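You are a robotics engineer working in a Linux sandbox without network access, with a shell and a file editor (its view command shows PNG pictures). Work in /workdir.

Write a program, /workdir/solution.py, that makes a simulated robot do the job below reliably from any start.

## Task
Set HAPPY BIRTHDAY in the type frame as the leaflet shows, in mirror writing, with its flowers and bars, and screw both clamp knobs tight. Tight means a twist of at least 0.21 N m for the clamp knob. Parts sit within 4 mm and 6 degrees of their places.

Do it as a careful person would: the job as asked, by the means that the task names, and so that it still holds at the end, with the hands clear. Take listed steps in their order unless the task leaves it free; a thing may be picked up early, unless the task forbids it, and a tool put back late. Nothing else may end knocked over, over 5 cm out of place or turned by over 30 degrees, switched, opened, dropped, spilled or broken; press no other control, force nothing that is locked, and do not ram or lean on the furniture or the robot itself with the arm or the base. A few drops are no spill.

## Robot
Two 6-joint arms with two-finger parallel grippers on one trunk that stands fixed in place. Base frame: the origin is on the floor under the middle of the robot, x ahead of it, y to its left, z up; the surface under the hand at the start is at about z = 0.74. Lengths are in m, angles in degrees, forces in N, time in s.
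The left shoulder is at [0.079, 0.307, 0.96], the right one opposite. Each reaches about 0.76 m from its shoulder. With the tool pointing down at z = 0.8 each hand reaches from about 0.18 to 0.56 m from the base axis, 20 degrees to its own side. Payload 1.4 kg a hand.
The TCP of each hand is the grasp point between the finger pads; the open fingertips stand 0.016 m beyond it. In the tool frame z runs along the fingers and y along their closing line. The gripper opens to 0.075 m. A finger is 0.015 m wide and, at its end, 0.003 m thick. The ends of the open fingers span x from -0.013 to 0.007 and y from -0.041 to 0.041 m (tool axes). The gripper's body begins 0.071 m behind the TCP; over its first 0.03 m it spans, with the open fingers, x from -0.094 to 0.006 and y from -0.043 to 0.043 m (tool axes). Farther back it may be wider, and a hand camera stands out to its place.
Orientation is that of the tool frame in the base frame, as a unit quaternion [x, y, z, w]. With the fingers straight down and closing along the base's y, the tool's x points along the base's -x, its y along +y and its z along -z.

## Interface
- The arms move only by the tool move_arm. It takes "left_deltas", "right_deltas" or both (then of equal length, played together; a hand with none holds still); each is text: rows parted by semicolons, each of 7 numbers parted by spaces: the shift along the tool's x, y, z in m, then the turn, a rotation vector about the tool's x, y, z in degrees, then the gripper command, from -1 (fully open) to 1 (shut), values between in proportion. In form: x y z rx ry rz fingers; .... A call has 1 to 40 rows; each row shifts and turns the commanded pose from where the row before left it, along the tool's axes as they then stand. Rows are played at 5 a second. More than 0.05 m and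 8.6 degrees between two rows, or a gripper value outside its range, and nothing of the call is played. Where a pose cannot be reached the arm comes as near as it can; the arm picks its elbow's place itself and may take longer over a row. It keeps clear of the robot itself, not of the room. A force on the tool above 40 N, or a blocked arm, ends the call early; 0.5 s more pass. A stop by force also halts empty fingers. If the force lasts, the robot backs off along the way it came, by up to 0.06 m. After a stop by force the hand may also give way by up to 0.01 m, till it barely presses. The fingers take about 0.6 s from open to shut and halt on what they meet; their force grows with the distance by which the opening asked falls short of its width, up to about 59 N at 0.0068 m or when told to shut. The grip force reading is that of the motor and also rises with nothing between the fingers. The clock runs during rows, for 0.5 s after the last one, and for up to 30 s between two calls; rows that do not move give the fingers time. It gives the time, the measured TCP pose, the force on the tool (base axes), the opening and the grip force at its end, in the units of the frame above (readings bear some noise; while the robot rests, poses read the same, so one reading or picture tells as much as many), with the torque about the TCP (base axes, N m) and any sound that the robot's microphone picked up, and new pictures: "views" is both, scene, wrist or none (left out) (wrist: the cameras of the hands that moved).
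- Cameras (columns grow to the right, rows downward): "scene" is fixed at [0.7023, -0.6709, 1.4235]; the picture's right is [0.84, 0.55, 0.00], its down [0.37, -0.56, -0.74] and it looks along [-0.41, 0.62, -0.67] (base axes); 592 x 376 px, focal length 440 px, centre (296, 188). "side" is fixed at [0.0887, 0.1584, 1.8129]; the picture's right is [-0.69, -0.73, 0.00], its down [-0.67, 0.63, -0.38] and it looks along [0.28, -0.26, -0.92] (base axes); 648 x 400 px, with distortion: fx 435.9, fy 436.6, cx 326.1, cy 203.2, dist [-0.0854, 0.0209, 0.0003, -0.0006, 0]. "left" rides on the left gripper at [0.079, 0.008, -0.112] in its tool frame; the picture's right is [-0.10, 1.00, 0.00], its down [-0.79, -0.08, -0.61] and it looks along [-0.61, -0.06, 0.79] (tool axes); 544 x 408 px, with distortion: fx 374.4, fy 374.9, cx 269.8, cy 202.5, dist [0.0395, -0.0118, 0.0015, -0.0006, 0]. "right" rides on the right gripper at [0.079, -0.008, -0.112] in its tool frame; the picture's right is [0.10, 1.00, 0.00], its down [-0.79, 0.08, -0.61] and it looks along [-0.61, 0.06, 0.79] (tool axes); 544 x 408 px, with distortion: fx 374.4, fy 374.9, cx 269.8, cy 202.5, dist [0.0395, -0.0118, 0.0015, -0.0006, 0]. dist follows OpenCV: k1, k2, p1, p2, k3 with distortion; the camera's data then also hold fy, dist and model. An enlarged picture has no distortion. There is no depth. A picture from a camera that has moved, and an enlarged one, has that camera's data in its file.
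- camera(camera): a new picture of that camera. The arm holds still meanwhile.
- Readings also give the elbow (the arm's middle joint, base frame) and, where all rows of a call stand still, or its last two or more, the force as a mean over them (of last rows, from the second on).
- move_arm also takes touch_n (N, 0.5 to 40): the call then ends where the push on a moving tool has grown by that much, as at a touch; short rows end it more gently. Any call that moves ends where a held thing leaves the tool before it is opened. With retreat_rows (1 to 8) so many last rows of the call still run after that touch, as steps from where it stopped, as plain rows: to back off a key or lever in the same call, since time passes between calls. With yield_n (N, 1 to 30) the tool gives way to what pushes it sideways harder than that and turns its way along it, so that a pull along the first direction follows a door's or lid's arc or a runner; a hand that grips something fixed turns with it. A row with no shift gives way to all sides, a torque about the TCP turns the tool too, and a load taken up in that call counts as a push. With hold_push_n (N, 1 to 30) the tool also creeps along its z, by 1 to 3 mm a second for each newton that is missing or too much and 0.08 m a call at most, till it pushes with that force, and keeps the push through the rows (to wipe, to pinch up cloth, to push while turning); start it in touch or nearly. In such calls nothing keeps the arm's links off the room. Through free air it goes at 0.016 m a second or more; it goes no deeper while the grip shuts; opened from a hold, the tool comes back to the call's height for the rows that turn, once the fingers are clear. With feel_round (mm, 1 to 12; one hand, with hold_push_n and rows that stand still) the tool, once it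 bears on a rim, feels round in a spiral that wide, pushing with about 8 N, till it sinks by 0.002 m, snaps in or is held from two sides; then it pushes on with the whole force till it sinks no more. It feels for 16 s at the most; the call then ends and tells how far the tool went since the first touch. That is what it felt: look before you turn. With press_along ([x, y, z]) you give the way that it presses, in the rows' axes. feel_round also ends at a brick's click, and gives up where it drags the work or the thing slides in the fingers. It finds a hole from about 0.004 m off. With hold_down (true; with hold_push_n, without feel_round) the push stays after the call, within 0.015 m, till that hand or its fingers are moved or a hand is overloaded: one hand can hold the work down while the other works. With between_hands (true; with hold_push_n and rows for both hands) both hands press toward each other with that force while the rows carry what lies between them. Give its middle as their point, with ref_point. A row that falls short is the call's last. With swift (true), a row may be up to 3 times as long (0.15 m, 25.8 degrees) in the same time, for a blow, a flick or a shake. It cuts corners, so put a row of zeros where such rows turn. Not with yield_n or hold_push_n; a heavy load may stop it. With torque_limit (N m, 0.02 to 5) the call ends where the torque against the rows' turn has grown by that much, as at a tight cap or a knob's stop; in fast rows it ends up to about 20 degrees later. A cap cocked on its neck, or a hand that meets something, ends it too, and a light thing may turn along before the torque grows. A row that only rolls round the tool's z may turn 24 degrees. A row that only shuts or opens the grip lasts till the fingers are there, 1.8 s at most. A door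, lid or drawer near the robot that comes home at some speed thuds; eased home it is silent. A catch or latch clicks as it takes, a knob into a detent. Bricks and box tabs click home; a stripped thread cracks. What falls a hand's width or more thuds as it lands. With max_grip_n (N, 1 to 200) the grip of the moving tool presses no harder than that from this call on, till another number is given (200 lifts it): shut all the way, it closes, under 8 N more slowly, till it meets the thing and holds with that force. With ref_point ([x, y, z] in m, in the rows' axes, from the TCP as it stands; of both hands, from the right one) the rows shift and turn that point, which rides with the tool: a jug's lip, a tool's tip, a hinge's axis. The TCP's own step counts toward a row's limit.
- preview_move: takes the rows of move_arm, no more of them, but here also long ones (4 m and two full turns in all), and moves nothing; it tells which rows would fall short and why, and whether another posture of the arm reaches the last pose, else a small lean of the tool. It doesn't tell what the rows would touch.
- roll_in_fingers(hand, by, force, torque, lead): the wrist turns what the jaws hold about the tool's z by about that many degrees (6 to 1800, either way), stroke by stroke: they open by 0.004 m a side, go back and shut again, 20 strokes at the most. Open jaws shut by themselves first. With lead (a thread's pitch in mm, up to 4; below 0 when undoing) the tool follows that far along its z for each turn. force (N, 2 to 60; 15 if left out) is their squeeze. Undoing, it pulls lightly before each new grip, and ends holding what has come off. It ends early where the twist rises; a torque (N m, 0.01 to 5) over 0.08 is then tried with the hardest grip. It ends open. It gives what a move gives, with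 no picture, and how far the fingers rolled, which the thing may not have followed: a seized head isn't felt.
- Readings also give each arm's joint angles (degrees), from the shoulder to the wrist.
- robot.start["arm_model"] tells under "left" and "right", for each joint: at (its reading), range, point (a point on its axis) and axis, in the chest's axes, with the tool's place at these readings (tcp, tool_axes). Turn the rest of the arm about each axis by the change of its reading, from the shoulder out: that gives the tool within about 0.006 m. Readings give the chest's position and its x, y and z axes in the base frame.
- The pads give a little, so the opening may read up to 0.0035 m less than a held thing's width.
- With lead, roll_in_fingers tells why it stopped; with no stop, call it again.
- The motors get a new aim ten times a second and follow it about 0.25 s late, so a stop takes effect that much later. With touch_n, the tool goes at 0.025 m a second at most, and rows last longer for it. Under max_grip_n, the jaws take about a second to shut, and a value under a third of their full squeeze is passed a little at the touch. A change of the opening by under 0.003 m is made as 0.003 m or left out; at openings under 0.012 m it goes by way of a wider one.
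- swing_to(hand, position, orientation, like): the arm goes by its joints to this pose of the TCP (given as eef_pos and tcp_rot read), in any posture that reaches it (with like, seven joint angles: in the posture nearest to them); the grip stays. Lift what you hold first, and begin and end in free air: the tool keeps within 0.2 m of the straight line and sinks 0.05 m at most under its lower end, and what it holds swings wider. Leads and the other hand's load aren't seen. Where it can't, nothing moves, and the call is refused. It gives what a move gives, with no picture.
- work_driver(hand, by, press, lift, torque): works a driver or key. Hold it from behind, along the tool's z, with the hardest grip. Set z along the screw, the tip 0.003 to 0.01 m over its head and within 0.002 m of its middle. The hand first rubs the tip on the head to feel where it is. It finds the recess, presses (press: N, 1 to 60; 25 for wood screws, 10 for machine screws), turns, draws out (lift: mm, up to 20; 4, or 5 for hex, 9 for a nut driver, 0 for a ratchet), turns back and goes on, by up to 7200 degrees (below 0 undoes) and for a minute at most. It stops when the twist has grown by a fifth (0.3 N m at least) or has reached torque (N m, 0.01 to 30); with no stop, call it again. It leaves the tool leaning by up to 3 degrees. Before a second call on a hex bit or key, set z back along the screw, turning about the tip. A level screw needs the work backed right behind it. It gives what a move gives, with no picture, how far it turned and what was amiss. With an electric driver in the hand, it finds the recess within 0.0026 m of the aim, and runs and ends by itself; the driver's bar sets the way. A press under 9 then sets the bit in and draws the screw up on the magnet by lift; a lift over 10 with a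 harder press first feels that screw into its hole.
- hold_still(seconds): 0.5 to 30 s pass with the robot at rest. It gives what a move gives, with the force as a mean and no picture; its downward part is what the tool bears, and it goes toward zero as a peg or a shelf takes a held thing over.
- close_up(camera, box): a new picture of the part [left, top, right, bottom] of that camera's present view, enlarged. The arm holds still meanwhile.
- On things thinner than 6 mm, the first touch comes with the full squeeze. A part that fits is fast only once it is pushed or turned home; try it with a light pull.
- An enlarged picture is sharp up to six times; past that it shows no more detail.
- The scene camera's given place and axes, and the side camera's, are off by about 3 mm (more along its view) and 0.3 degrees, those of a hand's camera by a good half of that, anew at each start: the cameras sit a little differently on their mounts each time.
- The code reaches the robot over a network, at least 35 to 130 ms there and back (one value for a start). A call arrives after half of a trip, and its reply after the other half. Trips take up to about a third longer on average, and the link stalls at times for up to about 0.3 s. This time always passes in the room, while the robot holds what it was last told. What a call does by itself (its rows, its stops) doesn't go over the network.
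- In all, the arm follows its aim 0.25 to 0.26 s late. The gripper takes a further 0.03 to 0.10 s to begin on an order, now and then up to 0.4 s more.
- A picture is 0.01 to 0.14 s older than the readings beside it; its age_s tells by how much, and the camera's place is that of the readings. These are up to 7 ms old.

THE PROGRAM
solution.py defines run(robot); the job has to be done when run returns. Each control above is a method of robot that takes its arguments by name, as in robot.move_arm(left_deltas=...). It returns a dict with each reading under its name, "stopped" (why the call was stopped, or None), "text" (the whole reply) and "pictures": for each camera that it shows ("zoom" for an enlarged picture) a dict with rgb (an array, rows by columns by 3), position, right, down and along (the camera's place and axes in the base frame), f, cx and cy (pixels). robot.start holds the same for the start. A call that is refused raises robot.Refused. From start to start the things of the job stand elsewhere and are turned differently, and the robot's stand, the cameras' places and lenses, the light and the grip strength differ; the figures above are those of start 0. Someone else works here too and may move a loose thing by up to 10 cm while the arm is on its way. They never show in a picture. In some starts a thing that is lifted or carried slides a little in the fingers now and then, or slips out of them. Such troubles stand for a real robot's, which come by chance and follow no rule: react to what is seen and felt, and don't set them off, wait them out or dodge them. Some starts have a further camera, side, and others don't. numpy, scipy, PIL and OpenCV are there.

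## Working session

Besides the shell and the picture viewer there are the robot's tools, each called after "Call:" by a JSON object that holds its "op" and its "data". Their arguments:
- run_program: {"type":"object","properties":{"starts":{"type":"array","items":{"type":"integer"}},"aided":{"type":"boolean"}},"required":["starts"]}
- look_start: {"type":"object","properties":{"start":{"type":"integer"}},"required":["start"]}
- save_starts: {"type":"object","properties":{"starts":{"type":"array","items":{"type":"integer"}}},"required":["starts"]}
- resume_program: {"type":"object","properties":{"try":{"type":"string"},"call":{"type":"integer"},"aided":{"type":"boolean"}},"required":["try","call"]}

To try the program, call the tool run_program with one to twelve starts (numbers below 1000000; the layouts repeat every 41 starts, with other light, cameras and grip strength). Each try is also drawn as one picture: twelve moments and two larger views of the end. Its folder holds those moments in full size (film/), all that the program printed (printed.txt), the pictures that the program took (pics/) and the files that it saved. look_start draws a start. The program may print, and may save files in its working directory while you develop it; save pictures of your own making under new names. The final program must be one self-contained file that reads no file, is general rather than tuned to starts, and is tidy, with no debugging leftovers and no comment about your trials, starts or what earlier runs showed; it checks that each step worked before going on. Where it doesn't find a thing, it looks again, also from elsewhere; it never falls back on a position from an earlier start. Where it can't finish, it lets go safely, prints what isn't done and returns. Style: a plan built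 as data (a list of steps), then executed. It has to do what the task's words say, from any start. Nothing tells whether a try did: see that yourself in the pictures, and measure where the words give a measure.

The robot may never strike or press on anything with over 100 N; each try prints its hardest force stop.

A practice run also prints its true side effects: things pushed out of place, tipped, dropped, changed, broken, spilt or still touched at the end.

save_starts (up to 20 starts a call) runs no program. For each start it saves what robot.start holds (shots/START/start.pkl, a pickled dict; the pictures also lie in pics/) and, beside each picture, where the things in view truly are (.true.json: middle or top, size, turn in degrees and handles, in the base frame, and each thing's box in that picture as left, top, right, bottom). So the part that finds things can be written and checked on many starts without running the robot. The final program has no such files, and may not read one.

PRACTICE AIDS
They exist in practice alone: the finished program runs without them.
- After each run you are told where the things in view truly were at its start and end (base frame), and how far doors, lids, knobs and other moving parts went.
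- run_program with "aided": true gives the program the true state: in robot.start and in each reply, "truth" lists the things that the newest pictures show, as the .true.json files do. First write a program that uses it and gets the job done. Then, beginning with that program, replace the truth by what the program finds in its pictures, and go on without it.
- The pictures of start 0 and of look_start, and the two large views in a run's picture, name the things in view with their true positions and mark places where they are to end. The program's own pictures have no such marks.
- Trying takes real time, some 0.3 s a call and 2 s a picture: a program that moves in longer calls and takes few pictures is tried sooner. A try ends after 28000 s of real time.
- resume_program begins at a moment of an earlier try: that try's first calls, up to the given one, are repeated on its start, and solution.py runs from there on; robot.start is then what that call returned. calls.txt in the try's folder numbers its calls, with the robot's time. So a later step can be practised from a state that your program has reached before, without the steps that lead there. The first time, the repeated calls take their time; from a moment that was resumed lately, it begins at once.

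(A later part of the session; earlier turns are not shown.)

View /workdir/tmp/a.png

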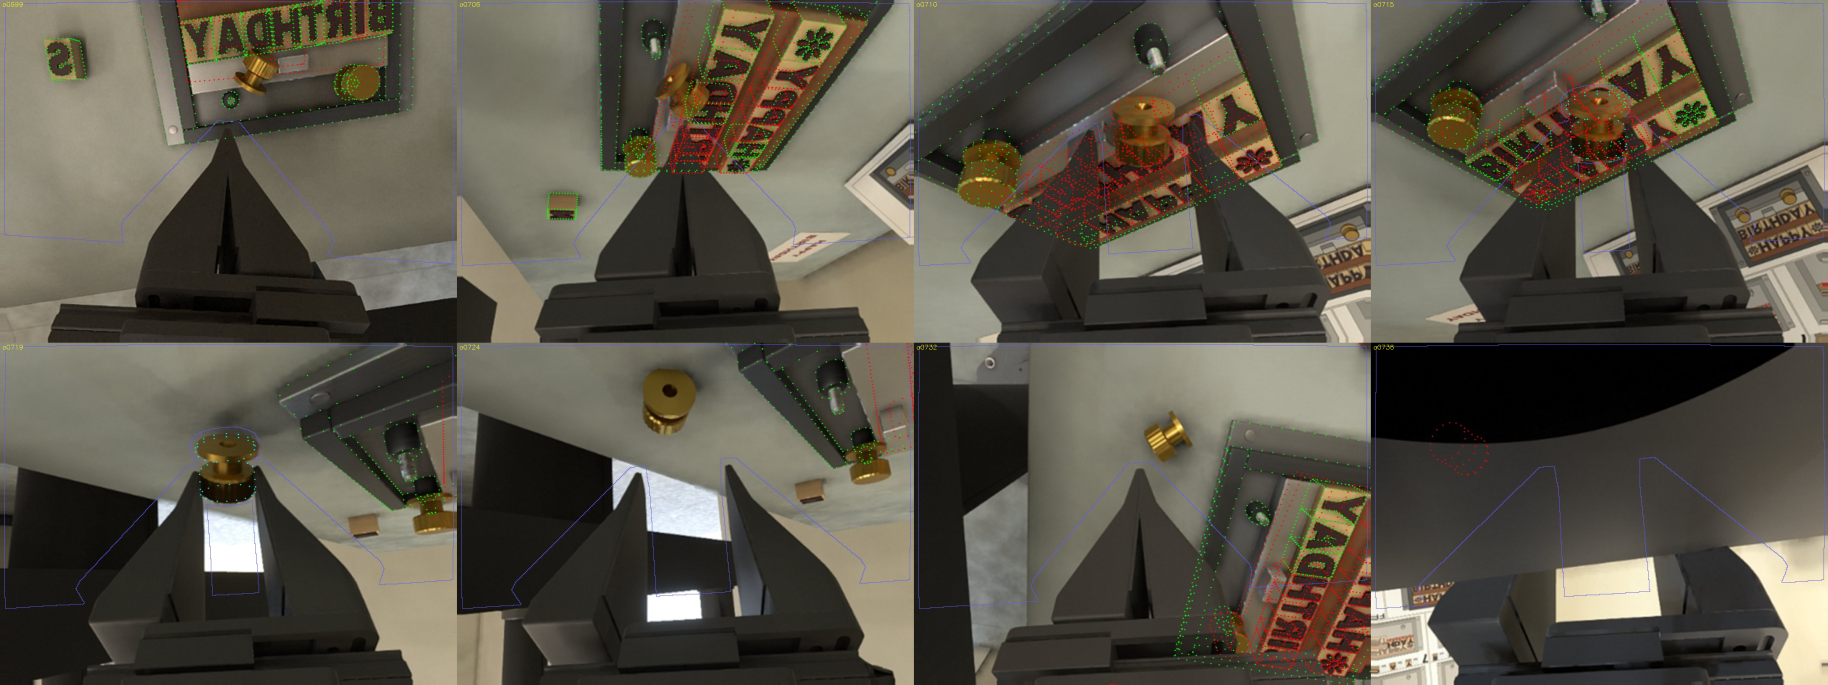

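```bash
cd /workdir; ls; wc -l src/*.py dev/*; cat dev/build.sh; ls runs | tail -8
```

```text
dev
pics
runs
shots
solution.py
src
start0
tmp
   166 src/a_geo.py
   194 src/b_shapes.py
   389 src/c_vision.py
   353 src/d_world.py
   243 src/e_arm.py
   356 src/f_plan.py
   586 src/g_job.py
    39 dev/again.py
     2 dev/build.sh
    19 dev/ckpt.py
    21 dev/drop.py
    27 dev/e1.py
    58 dev/e2.py
    45 dev/e3.py
    31 dev/e4.py
    26 dev/e5.py
     7 dev/full.py
    61 dev/kin.py
    17 dev/load.py
     6 dev/mkstates.py
    14 dev/mont.py
    31 dev/ortho.py
    56 dev/rec.py
    42 dev/replay.py
    14 dev/resume.py
     3 dev/s.sh
    62 dev/shapes.py
    96 dev/trk.py
    24 dev/x1.py
     7 dev/x2.py
    22 dev/x3.py
    19 dev/x4.py
    13 dev/x5.py
    68 dev/x6.py
    13 dev/x7.py
  3130 total
#!/bin/sh
cd /workdir; cat src/*.py "$@" > solution.py; python3 -m pyflakes solution.py 2>/dev/null; python3 -c "import ast;ast.parse(open('solution.py').read())"
018_start3
019_start2
019_start3
019_start5
019_start6
020_start6
021_start6
022_start6
```

```bash
cd /workdir; cat src/a_geo.py src/b_shapes.py
```

```text
"""Set HAPPY BIRTHDAY in the type frame as the leaflet shows and screw both clamp knobs tight.

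The job is a list of steps (PLAN, at the end of the file). Every picture feeds one filter that
holds the places of the things and the errors of the arms; every move is aimed through it.
"""
import itertools
from collections import Counter
from dataclasses import dataclass

import cv2
import numpy as np
from scipy.spatial import ConvexHull
from scipy.spatial.transform import Rotation

MM, DEG = 1e-3, np.pi / 180
X, Y, Z = np.eye(3)
TABLE = 0.74
WORK_AREA = np.array([[0.12, -0.65], [0.88, 0.70]])


# ---------------------------------------------------------------- poses

def unit(v):
    return v / np.linalg.norm(v, axis=-1, keepdims=True)


def rot(v):
    return cv2.Rodrigues(np.array(v, float))[0]


def rotvec(R):
    return Rotation.from_matrix(R).as_rotvec()


def skew(v):
    return np.array([[0, -v[2], v[1]], [v[2], 0, -v[0]], [-v[1], v[0], 0]])


def pose(R, p=(0, 0, 0)):
    T = np.eye(4)
    T[:3, :3], T[:3, 3] = R, p
    return T


def shift(p):
    return pose(np.eye(3), p)


def turn(v, about=np.zeros(3)):
    R = rot(v)
    return pose(R, about - R @ about)


def flat(x, y, yaw, z=TABLE):
    return pose(rot(yaw * Z), (x, y, z))


def inv(T):
    return pose(T[:3, :3].T, -T[:3, :3].T @ T[:3, 3])


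def apply(T, points):
    return points @ T[:3, :3].T + T[:3, 3]


def nudge(T, d):
    """T shifted by d[:3] and turned by d[3:] about its own origin, in base axes."""
    return pose(rot(d[3:]) @ T[:3, :3], T[:3, 3] + d[:3])


def offset(A, B):
    """The nudge that takes A to B."""
    return np.r_[B[:3, 3] - A[:3, 3], rotvec(B[:3, :3] @ A[:3, :3].T)]


def carry(d):
    """Matrix that takes a nudge over to a point d further on the same body."""
    A = np.eye(6)
    A[:3, 3:] = -skew(d)
    return A


def heading(T):
    return np.arctan2(T[1, 0] - T[0, 1], T[0, 0] + T[1, 1])


def spread(mm, degrees):
    return np.r_[np.ones(3) * mm * MM, np.ones(3) * degrees * DEG]


def grid(*axes):
    return np.stack(np.meshgrid(*axes, indexing='ij'), -1).reshape(-1, len(axes))


# ---------------------------------------------------------------- kinematics

SIDE = {'left': 1, 'right': -1}
LOW = np.array([-148, -88, 2, -88, 2, -118]) * DEG
HIGH = np.array([173, 118, 175, 88, 178, 118]) * DEG
UPPER_ARM, FOREARM, BEND = 0.264, np.hypot(0.245, 0.06), np.arctan2(0.06, 0.245)


def shoulder(hand):
    return np.array([0.06, 0.3 * SIDE[hand], 0.96])


def chain(hand, q):
    """The tool's pose, and a point on each joint and its axis."""
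    s = SIDE[hand]
    points = shoulder(hand) + [[0, 0, 0], [.02, 0, 0], [.02, 0, .264], [-.04, 0, .509], [-.04, 0, .583], [-.04, 0, .583]]
    axes = np.array([-s * Z, Y, Y, Y, -s * X, Y])
    tool = pose(np.array([X, s * Z, -s * Y]).T, points[5] + [0.044, -0.1663 * s, 0])
    M = np.eye(4)
    for j in range(6):
        step = turn(axes[j] * q[j], points[j])
        points[j], axes[j] = apply(M, points[j]), M[:3, :3] @ axes[j]
        M = M @ step
    return M @ tool, points, axes


def fk(hand, q):
    return chain(hand, q)[0]


def jacobian(hand, q):
    T, points, axes = chain(hand, q)
    return np.vstack([np.cross(axes, T[:3, 3] - points).T, axes.T])


def ik(hand, T):
    """Joint angles for a pose or a stack of poses; out of reach, the elbow comes out straight."""
    s, x, z = SIDE[hand], T[..., :3, 0], T[..., :3, 2]
    wrist = T[..., :3, 3] - 0.044 * x - 0.1663 * z - shoulder(hand)
    azimuth = np.arctan2(wrist[..., 1], wrist[..., 0])
    out = np.stack([np.cos(azimuth), np.sin(azimuth), 0 * azimuth], -1)
    pitch = np.arctan2((z * out).sum(-1), z[..., 2]) % (2 * np.pi)
    swivel = np.arccos(np.clip(-s * np.cross(out, z)[..., 2], -1, 1))
    r = (wrist * out).sum(-1) - 0.02 - 0.074 * np.sin(pitch)
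    h = wrist[..., 2] - 0.074 * np.cos(pitch)
    elbow = np.arccos(np.clip((r * r + h * h - UPPER_ARM ** 2 - FOREARM ** 2) / (2 * UPPER_ARM * FOREARM), -1, 1))
    lift = np.arctan2(r, h) - np.arctan2(FOREARM * np.sin(elbow), UPPER_ARM + FOREARM * np.cos(elbow))
    zero = np.cos(pitch)[..., None] * out - np.sin(pitch)[..., None] * Z
    roll = -s * np.arctan2((np.cross(zero, x) * z).sum(-1), (zero * x).sum(-1))
    return np.stack([-s * azimuth, lift, elbow + BEND, pitch - lift - elbow - BEND, swivel, roll], -1)


def strain(q):
    """A cost that grows toward the joint limits and a straight elbow; infinite past them."""
    limit = np.minimum(q - LOW, HIGH - q).min(-1) / DEG
    elbow = (q[..., 2] - BEND) / DEG
    cost = (np.maximum(0, 14 - limit) / 7) ** 2 + (np.maximum(0, 65 - elbow) / 20) ** 2
    return np.where((limit > 5) & (elbow > 16), cost, np.inf)


def weight_torques(hand, q, load):
    T, points, axes = chain(hand, q)
    centres = np.vstack([(points[1:4] + points[2:5]) / 2, apply(T, np.array([[-.044, 0, -.13], [-.03, 0, -.085], [0, 0, .02]]))])
    weights = np.array([11.8, 9.8, 4.4, 3.4, 5.9, load])
    return np.array([np.cross(Z, weights[max(j - 1, 0):] @ (centres[max(j - 1, 0):] - points[j])) @ axes[j] for j in range(6)])


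def downward(p, yaw=0.0, lean=0.0):
    """A tool pose with the fingers down, turned by yaw, its tips swung away from its camera by lean."""
    return pose(rot(yaw * Z) @ rot(-lean * Y) @ np.diag([-1.0, 1, -1]), p)


# ---------------------------------------------------------------- shapes

WARM, INK, ANY, NONE = range(4)
DEPTH, WOOD, RELIEF = 29.9 * MM, 20.4 * MM, 22.7 * MM
WIDTH = dict(zip('*HAPYBIRTDSEN', np.array([27, 22, 24, 19, 23, 20, 12, 21.4, 18, 21, 19.5, 18.5, 23.4]) * MM))
GLYPHS = {
    'H': '-9.7,-12.5 -3.5,-12.5 -3.5,-3.2 3.5,-3.2 3.5,-12.5 9.7,-12.5 9.7,12.5 3.5,12.5 3.5,3.3 -3.5,3.3 -3.5,12.5 -9.7,12.5',
    'A': '-10.8,-12.5 -4.4,-12.5 -3.5,-9.1 3.5,-9.1 4.4,-12.5 10.8,-12.5 3.7,12.5 -3.7,12.5|0,5.5 2.2,-3.3 -2.2,-3.3',
    'P': '-8.2,4 -7.5,-.5 -5.6,-3.2 -2.6,-4.4 2.1,-4.4 2.1,-12.5 8.2,-12.5 8.2,12.5 -2.6,12.5 -5.6,11.3 -7.5,8.6'
         '|2.1,6.6 2.1,1.4 -1,1.4 -2.1,4 -1,6.6',
    'Y': '-3,-12.5 3,-12.5 3,-2.6 10.1,12.5 3.6,12.5 0,4.4 -3.6,12.5 -10.1,12.5 -3,-2.6',
    'B': '-5.5,.6 -8,-2 -8.7,-5.5 -7.7,-9.9 -4.2,-12.5 8.7,-12.5 8.7,12.5 -3.6,12.5 -7.4,10 -8.3,6 -7.6,2.7'
         '|2.7,7 2.7,2.8 -1.4,2.8 -2.2,4.9 -1.4,7|2.7,-2.5 2.7,-6.6 -1.9,-6.6 -2.8,-4.5 -1.9,-2.5',
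    'I': '-3.1,-12.5 3.1,-12.5 3.1,12.5 -3.1,12.5',
    'R': '-9.2,-12.5 -2.5,-12.5 .6,-3.6 3.1,-3.6 3.1,-12.5 9.2,-12.5 9.2,12.5 -3.2,12.5 -6.5,11 -8.5,7.6 -8.8,3.5 -7.6,-.1 -5.5,-2.7'
         '|3.1,6.4 3.1,2.3 -1.6,2.3 -2.7,4.3 -1.6,6.4',
    'T': '-2.6,-12.5 2.6,-12.5 2.6,6 7.7,6 7.7,12.5 -7.7,12.5 -7.7,6 -2.6,6',
    'D': '-9.2,0 -8.6,-5 -6.8,-9.1 -3.7,-11.6 1,-12.5 9.2,-12.5 9.2,12.5 1,12.5 -3.7,11.6 -6.8,9.1 -8.6,5'
         '|3,6.5 3,-6.5 0,-6.4 -2.1,-4.7 -2.8,0 -2.1,4.7 0,6.4',
    'S': '0,12.5 -4,11.8 -7,9.5 -8.3,3.9 -3,3.9 -2,6.4 1,6.7 2.2,5 1,3.9 -5,1.6 -7.4,-1 -8.1,-5 -6.9,-9.5 -4,-11.8 0,-12.5 '
         '3.8,-11.8 6.8,-9.3 7.9,-4.4 2.6,-4.4 1.4,-6.9 -1.6,-6.9 -2.3,-5.1 -.8,-4 5,-2.1 7.7,.6 8.3,4.5 6.9,9.6 4,11.9',
    'E': '8,-12.5 8,12.5 -7.7,12.5 -7.7,6.4 2.2,6.4 2.2,3.1 -6.2,3.1 -6.2,-2.8 2.2,-2.8 2.2,-6.4 -8,-6.4 -8,-12.5',
    'N': '-10.3,-12.5 -4.4,-12.5 4.2,.5 4.2,-12.5 10.3,-12.5 10.3,12.5 4.4,12.5 -4.2,-.5 -4.2,12.5 -10.3,12.5',
}
TWO_WAYS = {'*', 'H', 'I', 'S', 'N', 'bar', 'clamp'}
BAR = np.array([162, 18, 15]) * MM
CLAMP, HANDLE = np.array([162, 24, 13]) * MM, np.array([23.5, 12, 14]) * MM
KNOB_RADIUS, KNOB_HEAD, KNOB_TOP, FLANGE_RADIUS, FLANGE_TOP = np.array([12.5, 12, 22.7, 13.9, 1.5]) * MM
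INSIDE = np.array([74.4, 81.9]) * MM
BED, RAIL, RAIL_TOP, POST_TOP, STUD_TOP = np.array([5.7, 12.4, 15.2, 18.9, 31]) * MM
STUDS = np.array([[-55.2, -50], [-55.2, 50]]) * MM
LEAFLET, LEAFLET_LEAN = np.array([0.42, 0.297]), 30 * DEG


def rectangle(length, width, centre=(0, 0)):
    return np.array([[-1, -1], [1, -1], [1, 1], [-1, 1]]) * [length / 2, width / 2] + centre


def circle(radius, centre=(0, 0), n=16):
    t = np.arange(n) * 2 * np.pi / n
    return np.c_[np.cos(t), np.sin(t)] * radius / np.cos(np.pi / n) + centre


def glyph(kind):
    """Outlines of a block's raised mirror letter, each with the ink on its left."""
    if kind == '*':
        petal = (circle(0.95, n=10) * [3.9, 2.25] + [7.7, 0]) * MM
        return [petal @ rot(k * np.pi / 4 * Z)[:2, :2] for k in range(8)]
    loops = [np.array([p.split(',') for p in text.split()], np.float32) for text in GLYPHS[kind].split('|')]
    return [p[::1 if (cv2.contourArea(p, True) > 0) == (k == 0) else -1].astype(float) * MM for k, p in enumerate(loops)]


def prism(outline, low, high):
    return np.array([[*p, z] for z in (low, high) for p in outline])


def prism_edges(outline, low, high, look, step):
    """Rows of: point, stride, the normals of both faces, and how it looks as an outline and as a crease."""
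    rows, crease = [], NONE if look == INK else ANY
    ahead = np.roll(outline, -1, 0) - outline
    outward = unit(np.c_[ahead[:, 1], -ahead[:, 0], 0 * ahead[:, 0]])
    for i, (a, side, normal) in enumerate(zip(outline, ahead, outward)):
        lines = [([*a, z], [*side, 0], up, crease) for z, up in ((low, -Z), (high, Z))]
        if look != INK:
            lines.append(([*a, low], (high - low) * Z, outward[i - 1], crease if len(outline) == 4 else NONE))
        for start, span, other, inner in lines:
            n = max(1, round(np.linalg.norm(span) / step))
            stride = np.array(span) / n
            rows += [[*(start + stride * (k + 0.5)), *stride, *other, *normal, look, inner] for k in range(n)]
    return np.array(rows)


class Solids:
    """Convex bodies, each as the planes of its faces."""

    def __init__(self, bodies):
        self.bodies = list(bodies)
        self.planes = np.vstack(self.bodies + [np.zeros((0, 4))])
        self.starts = np.cumsum([0] + [len(b) for b in self.bodies])[:-1]

    @staticmethod
    def around(*corner_sets):
        return Solids(np.unique(ConvexHull(c).equations.round(7), axis=0) for c in corner_sets)

    @staticmethod
    def join(many):
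        return Solids(b for solids in many for b in solids.bodies)

    def at(self, T):
        M = inv(T)
        return Solids(b @ M for b in self.bodies)

    def gap(self, points):
        """How far each point is from the nearest body; below zero inside."""
        if not self.bodies:
            return np.ones(len(points))
        return np.maximum.reduceat(points @ self.planes[:, :3].T + self.planes[:, 3], self.starts, 1).min(1)

    def hide(self, points, eye, grow):
        """Which points are hidden from the eye."""
        if not self.bodies:
            return np.zeros(len(points), bool)
        out = points @ self.planes[:, :3].T + self.planes[:, 3] - grow
        rate = (eye - points) @ self.planes[:, :3].T + 1e-12
        enter = np.maximum.reduceat(np.where(rate < 0, -out / rate, 0), self.starts, 1)
        leave = np.minimum.reduceat(np.where(rate > 0, -out / rate, 1), self.starts, 1)
        return (leave > np.maximum(enter, 0)).any(1)


class Shape:
    def __init__(self, prisms, look, step, letter=()):
        self.hulls = [prism(*p) for p in prisms]
        self.letter = [prism(loop, z, z)[:len(loop)] for z in (WOOD, RELIEF) for loop in letter]
        self.solids = Solids.around(*self.hulls)
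        self.corners = np.vstack(self.hulls)
        self.radius = np.linalg.norm(self.corners, axis=1).max()
        self.middle = (self.corners.min(0) + self.corners.max(0)) / 2
        self.edges = np.vstack([prism_edges(*p, look, step) for p in prisms] + [prism_edges(loop, WOOD, RELIEF, INK, step) for loop in letter])


def frame_prisms():
    (x, y), r = INSIDE, RAIL
    parts = [(rectangle(2 * (x + r), 222.4 * MM), 0, BED)]
    for s, stud in zip((-1, 1), STUDS):
        parts += [(rectangle(r, 2 * (y + r), (s * (x + r / 2), 0)), BED, RAIL_TOP),
                  (rectangle(2 * x, r, (0, s * (y + r / 2))), BED, RAIL_TOP),
                  (circle(6.9 * MM, stud, 10), BED, POST_TOP), (circle(2.3 * MM, stud, 6), POST_TOP, STUD_TOP)]
    return parts


SHAPES = {kind: Shape([(rectangle(width, DEPTH), 0, WOOD)], WARM, 3 * MM, glyph(kind)) for kind, width in WIDTH.items()}
SHAPES['bar'] = Shape([(rectangle(*BAR[:2]), 0, BAR[2])], WARM, 4 * MM)
SHAPES['clamp'] = Shape([(rectangle(*CLAMP[:2]), 0, CLAMP[2]), (rectangle(*HANDLE[:2]), CLAMP[2], CLAMP[2] + HANDLE[2])], ANY, 4 * MM)
SHAPES['knob'] = Shape([(circle(FLANGE_RADIUS), 0, FLANGE_TOP), (circle(KNOB_RADIUS), KNOB_HEAD, KNOB_TOP)], WARM, 4 * MM)
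SHAPES['frame'] = Shape(frame_prisms(), ANY, 8 * MM)
EASEL = Solids.around(np.array([[x, y, z] for y in (-LEAFLET[0] / 2, LEAFLET[0] / 2) for x, z in
                                ((-0.003, 0), (0.15, 0), (0.15, 0.265))]))
ROBOT_STAND = Solids.around(prism(rectangle(0.28, 0.9), 0.835, 0.893))


def lying(kind, R):
    """The pose in which a thing, turned by R, touches a level floor, with its middle over the origin."""
    shape = SHAPES[kind]
    return pose(R, -(R @ shape.middle) * [1, 1, 0] - (np.vstack([shape.corners, *shape.letter]) @ R[2]).min() * Z)


def attitudes(kind):
    """The ways in which a thing can lie: how many quarter turns from upright, and the turn."""
    quarters = [0 * X, X, -X, 2 * X] + [Y, -Y] * (kind in WIDTH)
    return [(int(abs(q).sum()) % (2 if kind == 'bar' else 4), rot(q * np.pi / 2)) for q in quarters]


FINGERTIP = 0.016
FINGER = np.array([[x, y, z] for z, back, thick in ((FINGERTIP, -.004, .003), (-.006, -.026, .007), (-.05, -.07, .03))
                   for x in (back, .006) for y in (0, thick)])


def outline_points(corners, step):
    """Points on the edges of a convex body."""
    faces = np.unique(ConvexHull(corners).equations.round(7), axis=0)
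    on = (abs(corners @ faces[:, :3].T + faces[:, 3]) < 1e-6).astype(int)
    return np.unique(np.vstack([np.linspace(corners[a], corners[b], int(np.linalg.norm(corners[a] - corners[b]) / step) + 2)
                                for a, b in np.argwhere(np.triu(on @ on.T, 1) >= 2)]).round(5), axis=0)


FINGER_POINTS = np.vstack([outline_points(FINGER[:8], 5 * MM), outline_points(FINGER[4:], 15 * MM)])
PALM = prism(rectangle(0.09, 0.12, (-0.04, 0)), -0.12, -0.06)
CAMERA_POINTS = outline_points(prism(rectangle(0.028, 0.03, (0.084, 0)), -0.135, -0.102), 0.02)
HAND_POINTS = np.vstack([outline_points(PALM, 0.025), CAMERA_POINTS, prism(circle(0.04, (-0.044, 0), 8), -0.2, -0.14)])


def hand_points(*openings):
    return np.vstack([HAND_POINTS] + [(FINGER_POINTS + Y * w / 2) * [1, s, 1] for w in openings for s in (-1, 1)])


def stand_gap(tools):
    """How much nearer to the robot's stand the arm would go from each of these tool poses."""
    points = np.vstack([outline_points(PALM, 0.05), CAMERA_POINTS[::2], [[-0.044, 0, -0.17]]])
    margins = np.where(points[:, 0] > 0.05, 0.004, 0.029)
    near = tools[..., 0, 3] < 0.4
    placed = np.einsum('nij,kj->nki', tools[near][:, :3, :3], points) + tools[near][:, None, :3, 3]
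    gaps = np.ones(near.shape)
    gaps[near] = (ROBOT_STAND.gap(placed.reshape(-1, 3)).reshape(-1, len(points)) - margins).min(1)
    return gaps


def hand_camera(side):
    u, _, w = np.linalg.svd([[-.0972 * side, -.787, -.6095], [.9953, -.0768 * side, -.06 * side], [0, -.6125, .7905]])
    return pose(u @ w, [0.0789, 0.008 * side, -0.1125])


HAND_CAMERA = {hand: hand_camera(side) for hand, side in SIDE.items()}
```

```bash
cd /workdir; cat src/c_vision.py
```

```text
# ---------------------------------------------------------------- pictures

class View:
    """A picture without distortion. T is the camera's pose; free marks the pixels that show the room."""

    def __init__(self, picture, hand):
        self.hand, self.rgb, self.f = hand, picture['rgb'], picture['f']
        self.centre = np.array([picture['cx'], picture['cy']]) - 0.5
        self.size = self.rgb.shape[1::-1]
        self.free = np.ones(self.rgb.shape[:2], np.uint8)
        if picture.get('dist') is not None:
            square = np.array([[self.f, 0, self.centre[0]], [0, self.f, self.centre[1]], [0, 0, 1]])
            lens = square.copy()
            lens[1, 1] = picture['fy']
            maps = cv2.initUndistortRectifyMap(lens, np.array(picture['dist'], float), None, square, self.size, cv2.CV_32FC1)
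            self.rgb = cv2.remap(self.rgb, *maps, cv2.INTER_CUBIC, borderMode=cv2.BORDER_REPLICATE)
            self.free = cv2.remap(self.free, *maps, cv2.INTER_NEAREST)
        self.T = self.colour = self.tone = None

    @property
    def eye(self):
        return self.T[:3, 3]

    def balance(self, grey):
        """Express the colours in terms of the table's."""
        self.colour = cv2.GaussianBlur(self.rgb.astype(np.float32), (0, 0), 0.7) / np.float32(grey)
        self.tone = cv2.transform(self.colour, np.float32([[1, 0, -1], [1 / 3, 1 / 3, 1 / 3]]))

    def pixels(self, points):
        c = apply(inv(self.T), points)
        return self.centre + self.f * c[..., :2] / np.maximum(c[..., 2:], 1e-3)

    def on_plane(self, pixels, z):
        rays = np.c_[(pixels - self.centre) / self.f, np.ones(len(pixels))] @ self.T[:3, :3].T
        return self.eye + rays * ((z - self.eye[2]) / np.minimum(rays[:, 2], -1e-3))[:, None]

    @staticmethod
    def sample(image, pixels):
        n = pixels.size // 2
        maps = np.resize(np.clip(pixels, -9, 3e4).astype(np.float32), (n // 256 + 1, 256, 2))
        return cv2.remap(image, maps, None, cv2.INTER_LINEAR).reshape(maps.size // 2, -1)[:n].reshape(pixels.shape[:-1] + image.shape[2:])

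    def shows(self, points):
        return self.sample(self.free, self.pixels(points)) > 0

    def detail(self, points):
        """Pixels to the millimetre on a level surface at these points, in the worse direction."""
        sight = self.eye - points
        return self.f * MM * sight[..., 2] / (sight ** 2).sum(-1)

    def cover(self, corners):
        cv2.fillConvexPoly(self.free, cv2.convexHull(np.clip(self.pixels(corners), -1e4, 1e4).astype(np.int32)), 0)

    def from_above(self, z, step, least_detail):
        """The plane at height z as a map (rows along x): its points, their colours, and where it is seen."""
        coarse = grid(*[np.arange(a, b, 0.01) for a, b in WORK_AREA.T], [z])
        coarse = coarse[self.shows(coarse) & (self.detail(coarse) > least_detail)]
        if len(coarse) < 4:
            return None
        xs, ys = [np.arange(a - 0.02, b + 0.02, step) for a, b in zip(coarse.min(0)[:2], coarse.max(0))]
        points = grid(xs, ys, [z]).reshape(len(xs), len(ys), 3)
        pixels = self.pixels(points)
        blur = 0.4 * step / MM * np.median(self.detail(coarse))
        return points, self.sample(cv2.GaussianBlur(self.colour, (0, 0), blur), pixels), self.sample(self.free, pixels) > 0


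@dataclass
class Fit:
    """A pose found from edges. For a small nudge d its cost is d.info.d - 2 pull.d.

    shown is the share of the edges that lay in view, and share that of these which were found.
    """
    T: np.ndarray
    info: np.ndarray
    pull: np.ndarray
    shown: float
    share: float
    count: int


LEGIBLE = np.sin(35 * DEG)


def seen_edges(view, shape, T, others):
    """The shape's edge points that the view shows (points, strides, outward directions, looks), and their share."""
    E, eye = shape.edges, apply(inv(T), view.eye)
    sight = unit(eye - E[:, :3])
    a, b = (sight * E[:, 6:9]).sum(1), (sight * E[:, 9:12]).sum(1)
    near = np.minimum(a, b)
    look = np.where(near <= 0, E[:, 12], np.where(near > 0.15, E[:, 13], NONE))
    look[(look == INK) & (unit(eye - shape.middle)[2] < LEGIBLE)] = NONE
    keep = np.flatnonzero((np.maximum(a, b) > 0) & (look != NONE))
    keep = keep[~shape.solids.hide(E[keep, :3], eye, -0.2 * MM)]
    points = apply(T, E[keep, :3])
    shown = view.shows(points) & ~others.hide(points, view.eye, 1.5 * MM)
    keep = keep[shown]
    return E[keep, :3], E[keep, 3:6], E[keep, 6:9] + E[keep, 9:12], look[keep], shown.mean()


def edge_profiles(view, edges, T, reach):
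    """Edge strength across each edge point, the edges' normals, and pixels moved for a nudge of T."""
    R = T[:3, :3]
    arms, strides, outward, look = edges[0] @ R.T, edges[1] @ R.T, edges[2] @ R.T, edges[3][:, None]
    points = arms + T[:3, 3]
    at = view.pixels(points)
    along = view.pixels(points + strides / 2) - view.pixels(points - strides / 2)
    normal = unit(along[:, ::-1] * [1, -1] + 1e-9)
    normal *= np.where(((view.pixels(points + 1e-4 * outward) - at) * normal).sum(1) < 0, -1, 1)[:, None]
    lanes = at[:, None] + np.array([-.3, -.1, .1, .3])[:, None] * along[:, None]
    spots = lanes[:, :, None] + np.arange(-reach - 1, reach + 2)[:, None] * normal[:, None, None]
    tone, free = view.sample(view.tone, spots).mean(1), view.sample(view.free, spots).min(1)
    warm, light = np.moveaxis(tone[:, 2:] - tone[:, :-2], -1, 0)
    strength = np.where(look == WARM, -3 * warm, np.where(look == INK, light, np.hypot(light, 2 * warm)))
    strength = np.maximum(strength, 0) / np.maximum(tone[..., 1].mean(1, keepdims=True), 0.15) * free[:, 2:] * free[:, :-2]
    c = apply(inv(view.T), points)
    rate = (view.f / c[:, 2:] * np.c_[normal, -(normal * c[:, :2]).sum(1) / c[:, 2]]) @ view.T[:3, :3].T
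    return strength, normal, np.c_[rate, np.cross(arms, rate)]


def nearest_peaks(strength, expected, width):
    reach = strength.shape[1] // 2
    a, b, c = strength[:, :-2], strength[:, 1:-1], strength[:, 2:]
    places = np.arange(1 - reach, reach) + 0.5 * (a - c) / np.minimum(a - 2 * b + c, -1e-6)
    trust = ((b >= c) & (b > a) & (a > 0) & (c > 0)) * b / (b + 0.12) * np.exp(-0.5 * ((places - expected[:, None]) / width) ** 2)
    best = np.arange(len(strength)), trust.argmax(1)
    return np.where(trust[best] > 0, places[best], 0), trust[best]


def fit_edges(view, shape, T, doubt, play, others):
    """Slide a shape onto the picture's edges from T, whose covariance is doubt, seeking as far as play."""
    stiffness, moved = np.linalg.inv(doubt), np.zeros(6)
    first = int(np.clip(2 + play * view.f / np.linalg.norm(apply(T, shape.middle) - view.eye), 5, 24))
    for reach, widths in ((first, (first / 4 + 1, 3, 2)), (6, (2, 1.5)), (4, (1.5, 1.2))):
        edges = seen_edges(view, shape, T, others)
        if len(edges[0]) < 12:
            return None
        strength, normal, J = edge_profiles(view, edges, T, reach)
        expected = np.zeros(len(J))
        if not moved.any():
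            slides = grid(*[np.arange(1 - reach, reach)] * 2)
            slides = slides[np.hypot(*slides.T) < reach]
            hits = (strength / (strength + 0.12))[np.arange(len(J)), np.rint(slides @ normal.T).astype(int) + reach]
            expected = normal @ slides[(hits.mean(1) - 0.05 * (slides ** 2).sum(1) / reach ** 2).argmax()]
        for width in widths:
            found, trust = nearest_peaks(strength, expected, width)
            info = J.T @ (J * trust[:, None]) / 2
            d = np.linalg.solve(info + stiffness, J.T @ (trust * found) / 2 - stiffness @ moved)
            expected = J @ d
        T, moved = nudge(T, d), moved + d
    good = (trust > 0.2) & (abs(found - expected) < 1.2)
    share = min(part.mean() for part in (good, good[edges[3] == INK], good[edges[3] != INK]) if len(part) >= 12)
    return Fit(T, info, J.T @ (trust * (found - expected)) / 2, edges[4], share, good.sum())


# ---------------------------------------------------------------- finding things in a picture

CELL, PATCH, TURNS = 1.25 * MM, 32, 36


def glyph_templates():
    """For each letter and turn: the ink's pattern and the block's top, as flat pictures."""
    patterns, tops = [], []
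    for kind, k in itertools.product(WIDTH, range(TURNS)):
        R, pair = rot(2 * np.pi * k / TURNS * Z)[:2, :2], []
        for loops in (glyph(kind), [rectangle(WIDTH[kind], DEPTH)]):
            fine = np.zeros((4 * PATCH, 4 * PATCH), np.float32)
            cv2.fillPoly(fine, [np.rint((p @ R.T)[:, ::-1] / CELL * 4 + 2 * PATCH - 0.5).astype(np.int32) for p in loops], 1)
            pair.append(cv2.GaussianBlur(cv2.resize(fine, (PATCH, PATCH), interpolation=cv2.INTER_AREA), (0, 0), 0.5).ravel())
        ink, top = pair
        pattern = top * ((ink * top).sum() / top.sum() - ink)
        patterns.append(pattern / np.sqrt((pattern ** 2 / np.maximum(top, 1e-6)).sum()))
        tops.append(top)
    return np.array(patterns).T, np.array(tops).T


PATTERNS, TOPS = glyph_templates()


def summits(image, level, apart):
    best = cv2.dilate(image, np.ones((apart, apart), np.uint8))
    cells = np.argwhere((image == best) & (image > level))
    return cells[np.argsort(-image[tuple(cells.T)])][:40]


def tints(colour):
    """Brightness, and how much of the colour is redness and yellowness."""
    red, green, blue = np.moveaxis(colour, -1, 0)
    light = (red + green + blue) / 3
    return light, (red - green) / (light + 0.1), (green - blue) / (light + 0.1)


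def find_small_things(view, wanted):
    """Guesses at blocks and knobs: for each spot, a list of (score, kind, pose), best first."""
    above = view.from_above(TABLE + WOOD + 1.5 * MM, CELL, 0.45)
    if above is None:
        return []
    points, colour, seen = above
    light, red, yellow = tints(colour)
    ink = cv2.GaussianBlur(np.clip(np.minimum(red - yellow, red), 0, 0.25) * seen * (light < 1.1), (0, 0), 5)
    brass = cv2.GaussianBlur(np.clip(yellow - 0.3, 0, 0.3) * seen, (0, 0), 6)
    guesses = []
    for cell in summits(brass, 0.12, 21):
        x, y, _ = view.on_plane(view.pixels(points[tuple(cell)][None]), TABLE + 0.6 * KNOB_TOP)[0]
        if wanted(points[tuple(cell)]):
            guesses.append([(0.75, 'knob', flat(x, y, 0))])
    slack = 5
    padded = np.pad(np.log(colour[..., 1] + 0.1), PATCH // 2 + slack, 'edge')
    for i, j in summits(ink, 0.03, 13):
        if not wanted(points[i, j]):
            continue
        window = padded[i:i + PATCH + 2 * slack, j:j + PATCH + 2 * slack]
        patches = np.lib.stride_tricks.sliding_window_view(window, (PATCH, PATCH)).reshape(-1, PATCH ** 2)
        scatter = patches ** 2 @ TOPS - (patches @ TOPS) ** 2 / TOPS.sum(0)
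        scores = (patches @ PATTERNS / np.sqrt(scatter + 0.01 * TOPS.sum(0))).T.reshape(len(WIDTH), TURNS, 2 * slack + 1, -1)
        options = []
        for kind, table in zip(WIDTH, scores):
            k, a, b = np.unravel_index(table.argmax(), table.shape)
            x, y = points[i, j, :2] + (np.array([a, b]) - slack - 0.5) * CELL
            options.append((table.max(), kind, flat(x, y, 2 * np.pi * k / TURNS)))
        guesses.append(sorted(options, key=lambda option: -option[0]))
    return sorted(guesses, key=lambda options: -options[0][0])


def find_rectangles(view, z, outlines, turns, warm, wanted):
    """Poses at which rectangles of these sizes about one centre best match the edges at height z."""
    step = 2 * MM
    above = view.from_above(TABLE + z, step, 0.4)
    if above is None:
        return []
    points, colour, seen = above
    light, red, yellow = tints(colour)
    image = 2 * red if warm else np.log(light + 0.1)
    seen = cv2.erode((seen & wanted(points.reshape(-1, 3)).reshape(seen.shape)).astype(np.uint8), np.ones((3, 3)))
    slopes = [cv2.Sobel(image, -1, 1 - axis, axis, scale=0.25) * seen for axis in (1, 0)]
    n, peaks = int(np.hypot(*image.shape)), []
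    for yaw in turns:
        R = rot(yaw * Z)[:2, :2]
        origin = np.array(image.shape) / 2 - R @ [n / 2, n / 2]
        warp = np.c_[R[::-1, ::-1], origin[::-1]]
        score = 0
        for axis in (0, 1):
            across = cv2.warpAffine(slopes[0] * np.float32(R[0, axis]) + slopes[1] * np.float32(R[1, axis]), warp, (n, n),
                                    flags=cv2.INTER_LINEAR | cv2.WARP_INVERSE_MAP)
            across = cv2.blur(across, (7, 1) if axis == 0 else (1, 7))
            for size, sign in itertools.product(outlines, (-1, 1)):
                edge = np.maximum(sign * across, 0) if warm else abs(across)
                span = round(size[1 - axis] / step) | 1
                side = cv2.blur(edge / (edge + 0.1), (span, 1) if axis == 0 else (1, span))
                score = score + np.roll(np.sqrt(size[1 - axis] * (side + 1e-3)), sign * round(size[axis] / 2 / step), axis)
        for cell in summits(score.astype(np.float32), 0.6 * score.max(), 25)[:6]:
            peaks.append((score[tuple(cell)], flat(*(points[0, 0, :2] + (R @ cell + origin) * step), yaw)))
    kept = []
    for _, T in sorted(peaks, key=lambda peak: -peak[0]):
        if len(kept) < 8 and all(np.linalg.norm(T[:3, 3] - K[:3, 3]) > 0.02 for K in kept):
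            kept.append(T)
    return kept


def find_leaflet(view, frame):
    """The match and pose of the leaflet's foot, sought behind the frame by its pattern of drawings."""
    spots = grid(np.arange(8, 420, 14), np.arange(36, 297, 14))
    shade = np.zeros(len(spots))
    panels = [(18 + 100 * c, 52 + 88 * r, 102 + 100 * c, 114 + 88 * r, 0.5) for r, c in itertools.product(range(3), range(4))][:9]
    for left, top, right, bottom, dark in panels + [(15, 44, 104, 107, 1), (132, 212, 237, 288, 1), (290, 218, 373, 286, 1)]:
        shade[((spots > (left, top)) & (spots < (right, bottom))).all(1)] = dark
    up = LEAFLET[1] - spots[:, 1] * MM
    sheet = np.c_[up * np.sin(LEAFLET_LEAN), LEAFLET[0] / 2 - spots[:, 0] * MM, 0.006 + up * np.cos(LEAFLET_LEAN)]
    light = cv2.GaussianBlur(view.tone[..., 1], (0, 0), 5 * MM * view.f / np.linalg.norm(view.eye - frame[:3, 3]))
    best = (0.0, flat(frame[0, 3] + 0.22, frame[1, 3], 0))
    for scale in (1, 0.25):
        centre = best[1]
        slides = grid(np.arange(-8, 9) * 0.01 * scale, np.arange(-12, 13) * 0.012 * scale, [0])
        for yaw in np.arange(-6, 7) * 2.5 * DEG * scale:
            T = nudge(centre, np.r_[0, 0, 0, yaw * Z])
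            pixels = view.pixels(apply(T, sheet) + slides[:, None])
            seen = view.sample(view.free, pixels).astype(np.float32)
            a, b = [seen * (v - ((seen * v).sum(1) / (seen.sum(1) + 1))[:, None]) for v in (view.sample(light, pixels), -shade)]
            match = (a * b).sum(1) / np.sqrt((a * a).sum(1) * (b * b).sum(1) + 1e-6) * seen.mean(1) ** 0.3
            if match.max() > best[0]:
                best = (match.max(), shift(slides[match.argmax()]) @ T)
    return best


# ---------------------------------------------------------------- finding a thing that lies anyhow

BARE, IRON, STEEL, MAPLE, INKED, CHERRY, BRASS = range(7)
MATERIAL = {'frame': IRON, 'clamp': STEEL, 'bar': CHERRY, 'knob': BRASS, **dict.fromkeys(WIDTH, MAPLE)}
# For each material: the means and scatters of its log brightness, redness and yellowness.
COLOURS = np.float32([[0, 0, 0, .22, .012, .015], [-.55, .03, -.03, .45, .02, .035], [-.1, .04, 0, .35, .025, .05],
                      [-.35, .18, .2, .35, .035, .045], [-1, .28, 0, .3, .06, .055], [-.65, .41, .21, .3, .06, .045],
                      [-.65, .31, .54, .45, .08, .1]])


def sketch(view, kind, T):
    """The materials that a thing at T shows: a patch of the picture, and the slices where it lies."""
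    shape = SHAPES[kind]
    groups = shape.hulls + shape.letter
    pixels = np.clip(view.pixels(apply(T, np.vstack(groups))), -3e3, 3e3)
    low, high = [np.clip(p, 0, view.size).astype(int) for p in (pixels.min(0), pixels.max(0) + 2)]
    patch = np.zeros((high - low)[::-1], np.uint8)
    groups = np.split(np.rint(4 * (pixels - low)).astype(np.int32), np.cumsum([len(g) for g in groups])[:-1])
    n, half = len(shape.hulls), len(shape.letter) // 2
    layers = [([cv2.convexHull(g)], MATERIAL[kind]) for g in groups[:n]] + [(groups[n:n + half], INKED), (groups[n + half:], INKED)]
    for loops, material in layers[::1 if (view.eye - T[:3, 3]) @ T[:3, 2] > WOOD else -1]:
        if loops and patch.size:
            cv2.fillPoly(patch, loops, material, shift=2)
    return patch, (slice(low[1], high[1]), slice(low[0], high[0]))


class Witness:
    """A view, and for each pixel and material, how much better that explains its colour than the known things do."""

    def __init__(self, view, things, easel):
        self.view, self.room = view, Solids.join(thing.solids for thing in things)
        light, red, yellow = tints(view.colour)
        misfit = (((np.dstack([np.log(light + 0.05), red, yellow])[:, :, None] - COLOURS[:, :3]) / COLOURS[:, 3:]) ** 2).sum(-1)
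        odds = (1 + misfit / 5) ** -4 / COLOURS[:, 3:].prod(1)
        self.chance = odds / odds.sum(-1, keepdims=True)
        expected = np.zeros(light.shape, np.uint8)
        for thing in sorted(things, key=lambda t: (t.kind != 'frame', -np.linalg.norm(t.middle - view.eye))):
            patch, where = sketch(view, thing.kind, thing.T)
            expected[where] = np.where(patch > 0, patch, expected[where])
        self.expected = expected[..., None] == np.arange(len(COLOURS))
        self.easel = easel

    def signs(self, kind, points):
        """How much of the picture round each point has the thing's colours with nothing known to account for them; nan if unseen."""
        view, materials = self.view, [MATERIAL[kind]] + [INKED] * (kind in WIDTH)
        near = cv2.dilate(self.expected[..., materials].astype(np.uint8), np.ones((5, 5))).reshape(*view.free.shape, -1)
        odd = cv2.GaussianBlur((self.chance[..., materials] * (1 - near)).sum(-1) * view.free, (0, 0), 5 * MM * view.f / (view.eye[2] - TABLE))
        shown = view.shows(points) & (view.detail(points) > 0.5) & ~self.easel.hide(points, view.eye, 0.012)
        return np.where(shown, view.sample(odd, view.pixels(points)), np.nan)

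    def gains(self, centre, radius):
        """What each material would gain at each pixel, per unit of area, for a thing of this size about centre."""
        view = self.view
        pixels = grid(*[np.arange(0, n, 2) for n in view.size[::-1]])[:, ::-1]
        points = view.on_plane(pixels, centre[2] + 4 * MM)
        clear = np.linalg.norm(points - centre, axis=1) < 2 * radius + 0.04
        clear[clear] = ~self.room.hide(points[clear], view.eye, -MM) & ~self.easel.hide(points[clear], view.eye, 0)
        clear = cv2.resize(clear.reshape(-1, view.size[0] // 2).astype(np.uint8), view.size) * view.free
        gains = (self.chance - (self.chance * self.expected).sum(-1, keepdims=True)) * clear[..., None] * (np.arange(len(COLOURS)) != BARE)
        return cv2.GaussianBlur(np.float32(gains * (np.linalg.norm(view.eye - centre) / view.f) ** 2), (0, 0), 0.8)


def climb(score, T, middle, steps):
    """Nudge a pose about its middle by ever smaller steps while that raises its score."""
    best = score(T)
    for size in (1, 0.5, 0.25, 0.12):
        before = -np.inf
        while best > before:
            before = best
            for step in [*steps, *-steps]:
                trial = nudge(T @ shift(middle), size * step) @ shift(-middle)
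                best, T = max((best, T), (score(trial), trial), key=lambda entry: entry[0])
    return best, T


def find_pose(witnesses, kind, centre, floor):
    """The pose near centre that best explains the views, and whether the thing lies flat on the floor in it."""
    shape, room = SHAPES[kind], witnesses[-1].room
    room = Solids(body for body in room.bodies if (body @ [*centre, 1]).max() < 2 * shape.radius + 0.02)
    gains, rim = [w.gains(centre, shape.radius) for w in witnesses], np.vstack([shape.edges[::5, :3], shape.middle])

    def score(T):
        points = apply(T, rim)
        sunk = max(0, -room.gap(points).min() - MM, TABLE - points[:, 2].min())
        patches = [(gain, *sketch(w.view, kind, T)) for w, gain in zip(witnesses, gains)]
        return np.mean([np.take_along_axis(gain[where], patch[..., None], 2).sum() for gain, patch, where in patches]) - 3 * sunk ** 2

    def steps(T, axes):
        along = [[*T[:3, 0] * 0.02, 0, 0, 0]] * int(shape.radius > 0.05)
        return np.vstack([np.diag(spread(4, min(14, 6 * MM / shape.radius / DEG)))[axes], *along])

    def best_of(poses, n):
        return sorted(poses, key=score, reverse=True)[:n]

    yaws = np.arange(0, 360, 8 if shape.radius > 0.05 else 20) * DEG
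    starts = [T for _, R in attitudes(kind) for T in best_of([flat(*centre[:2], yaw, floor) @ lying(kind, R) for yaw in yaws], 3)]
    flats = sorted((climb(score, T, shape.middle, steps(T, [0, 1, 5])) for T in starts), key=lambda entry: -entry[0])
    starts = best_of([pose(R, centre - R @ shape.middle) for R in Rotation.random(600, random_state=0).as_matrix()], 8)
    frees = [climb(score, T, shape.middle, steps(T, range(6))) for T in starts + [T for _, T in flats[:3]]]
    T = max(frees, key=lambda entry: entry[0])[1]
    starts = best_of([T @ shift(shape.middle) @ pose(R) @ shift(-shape.middle) for R in Rotation.create_group('O').as_matrix()], 5)
    free, T = max((climb(score, T, shape.middle, steps(T, range(6))) for T in starts), key=lambda entry: entry[0])
    find_pose.note = [round(s * 1e6) for s, _ in flats[:6]], round(free * 1e6)
    return (flats[0][1], True) if flats[0][0] > 0.93 * free else (T, False)
```

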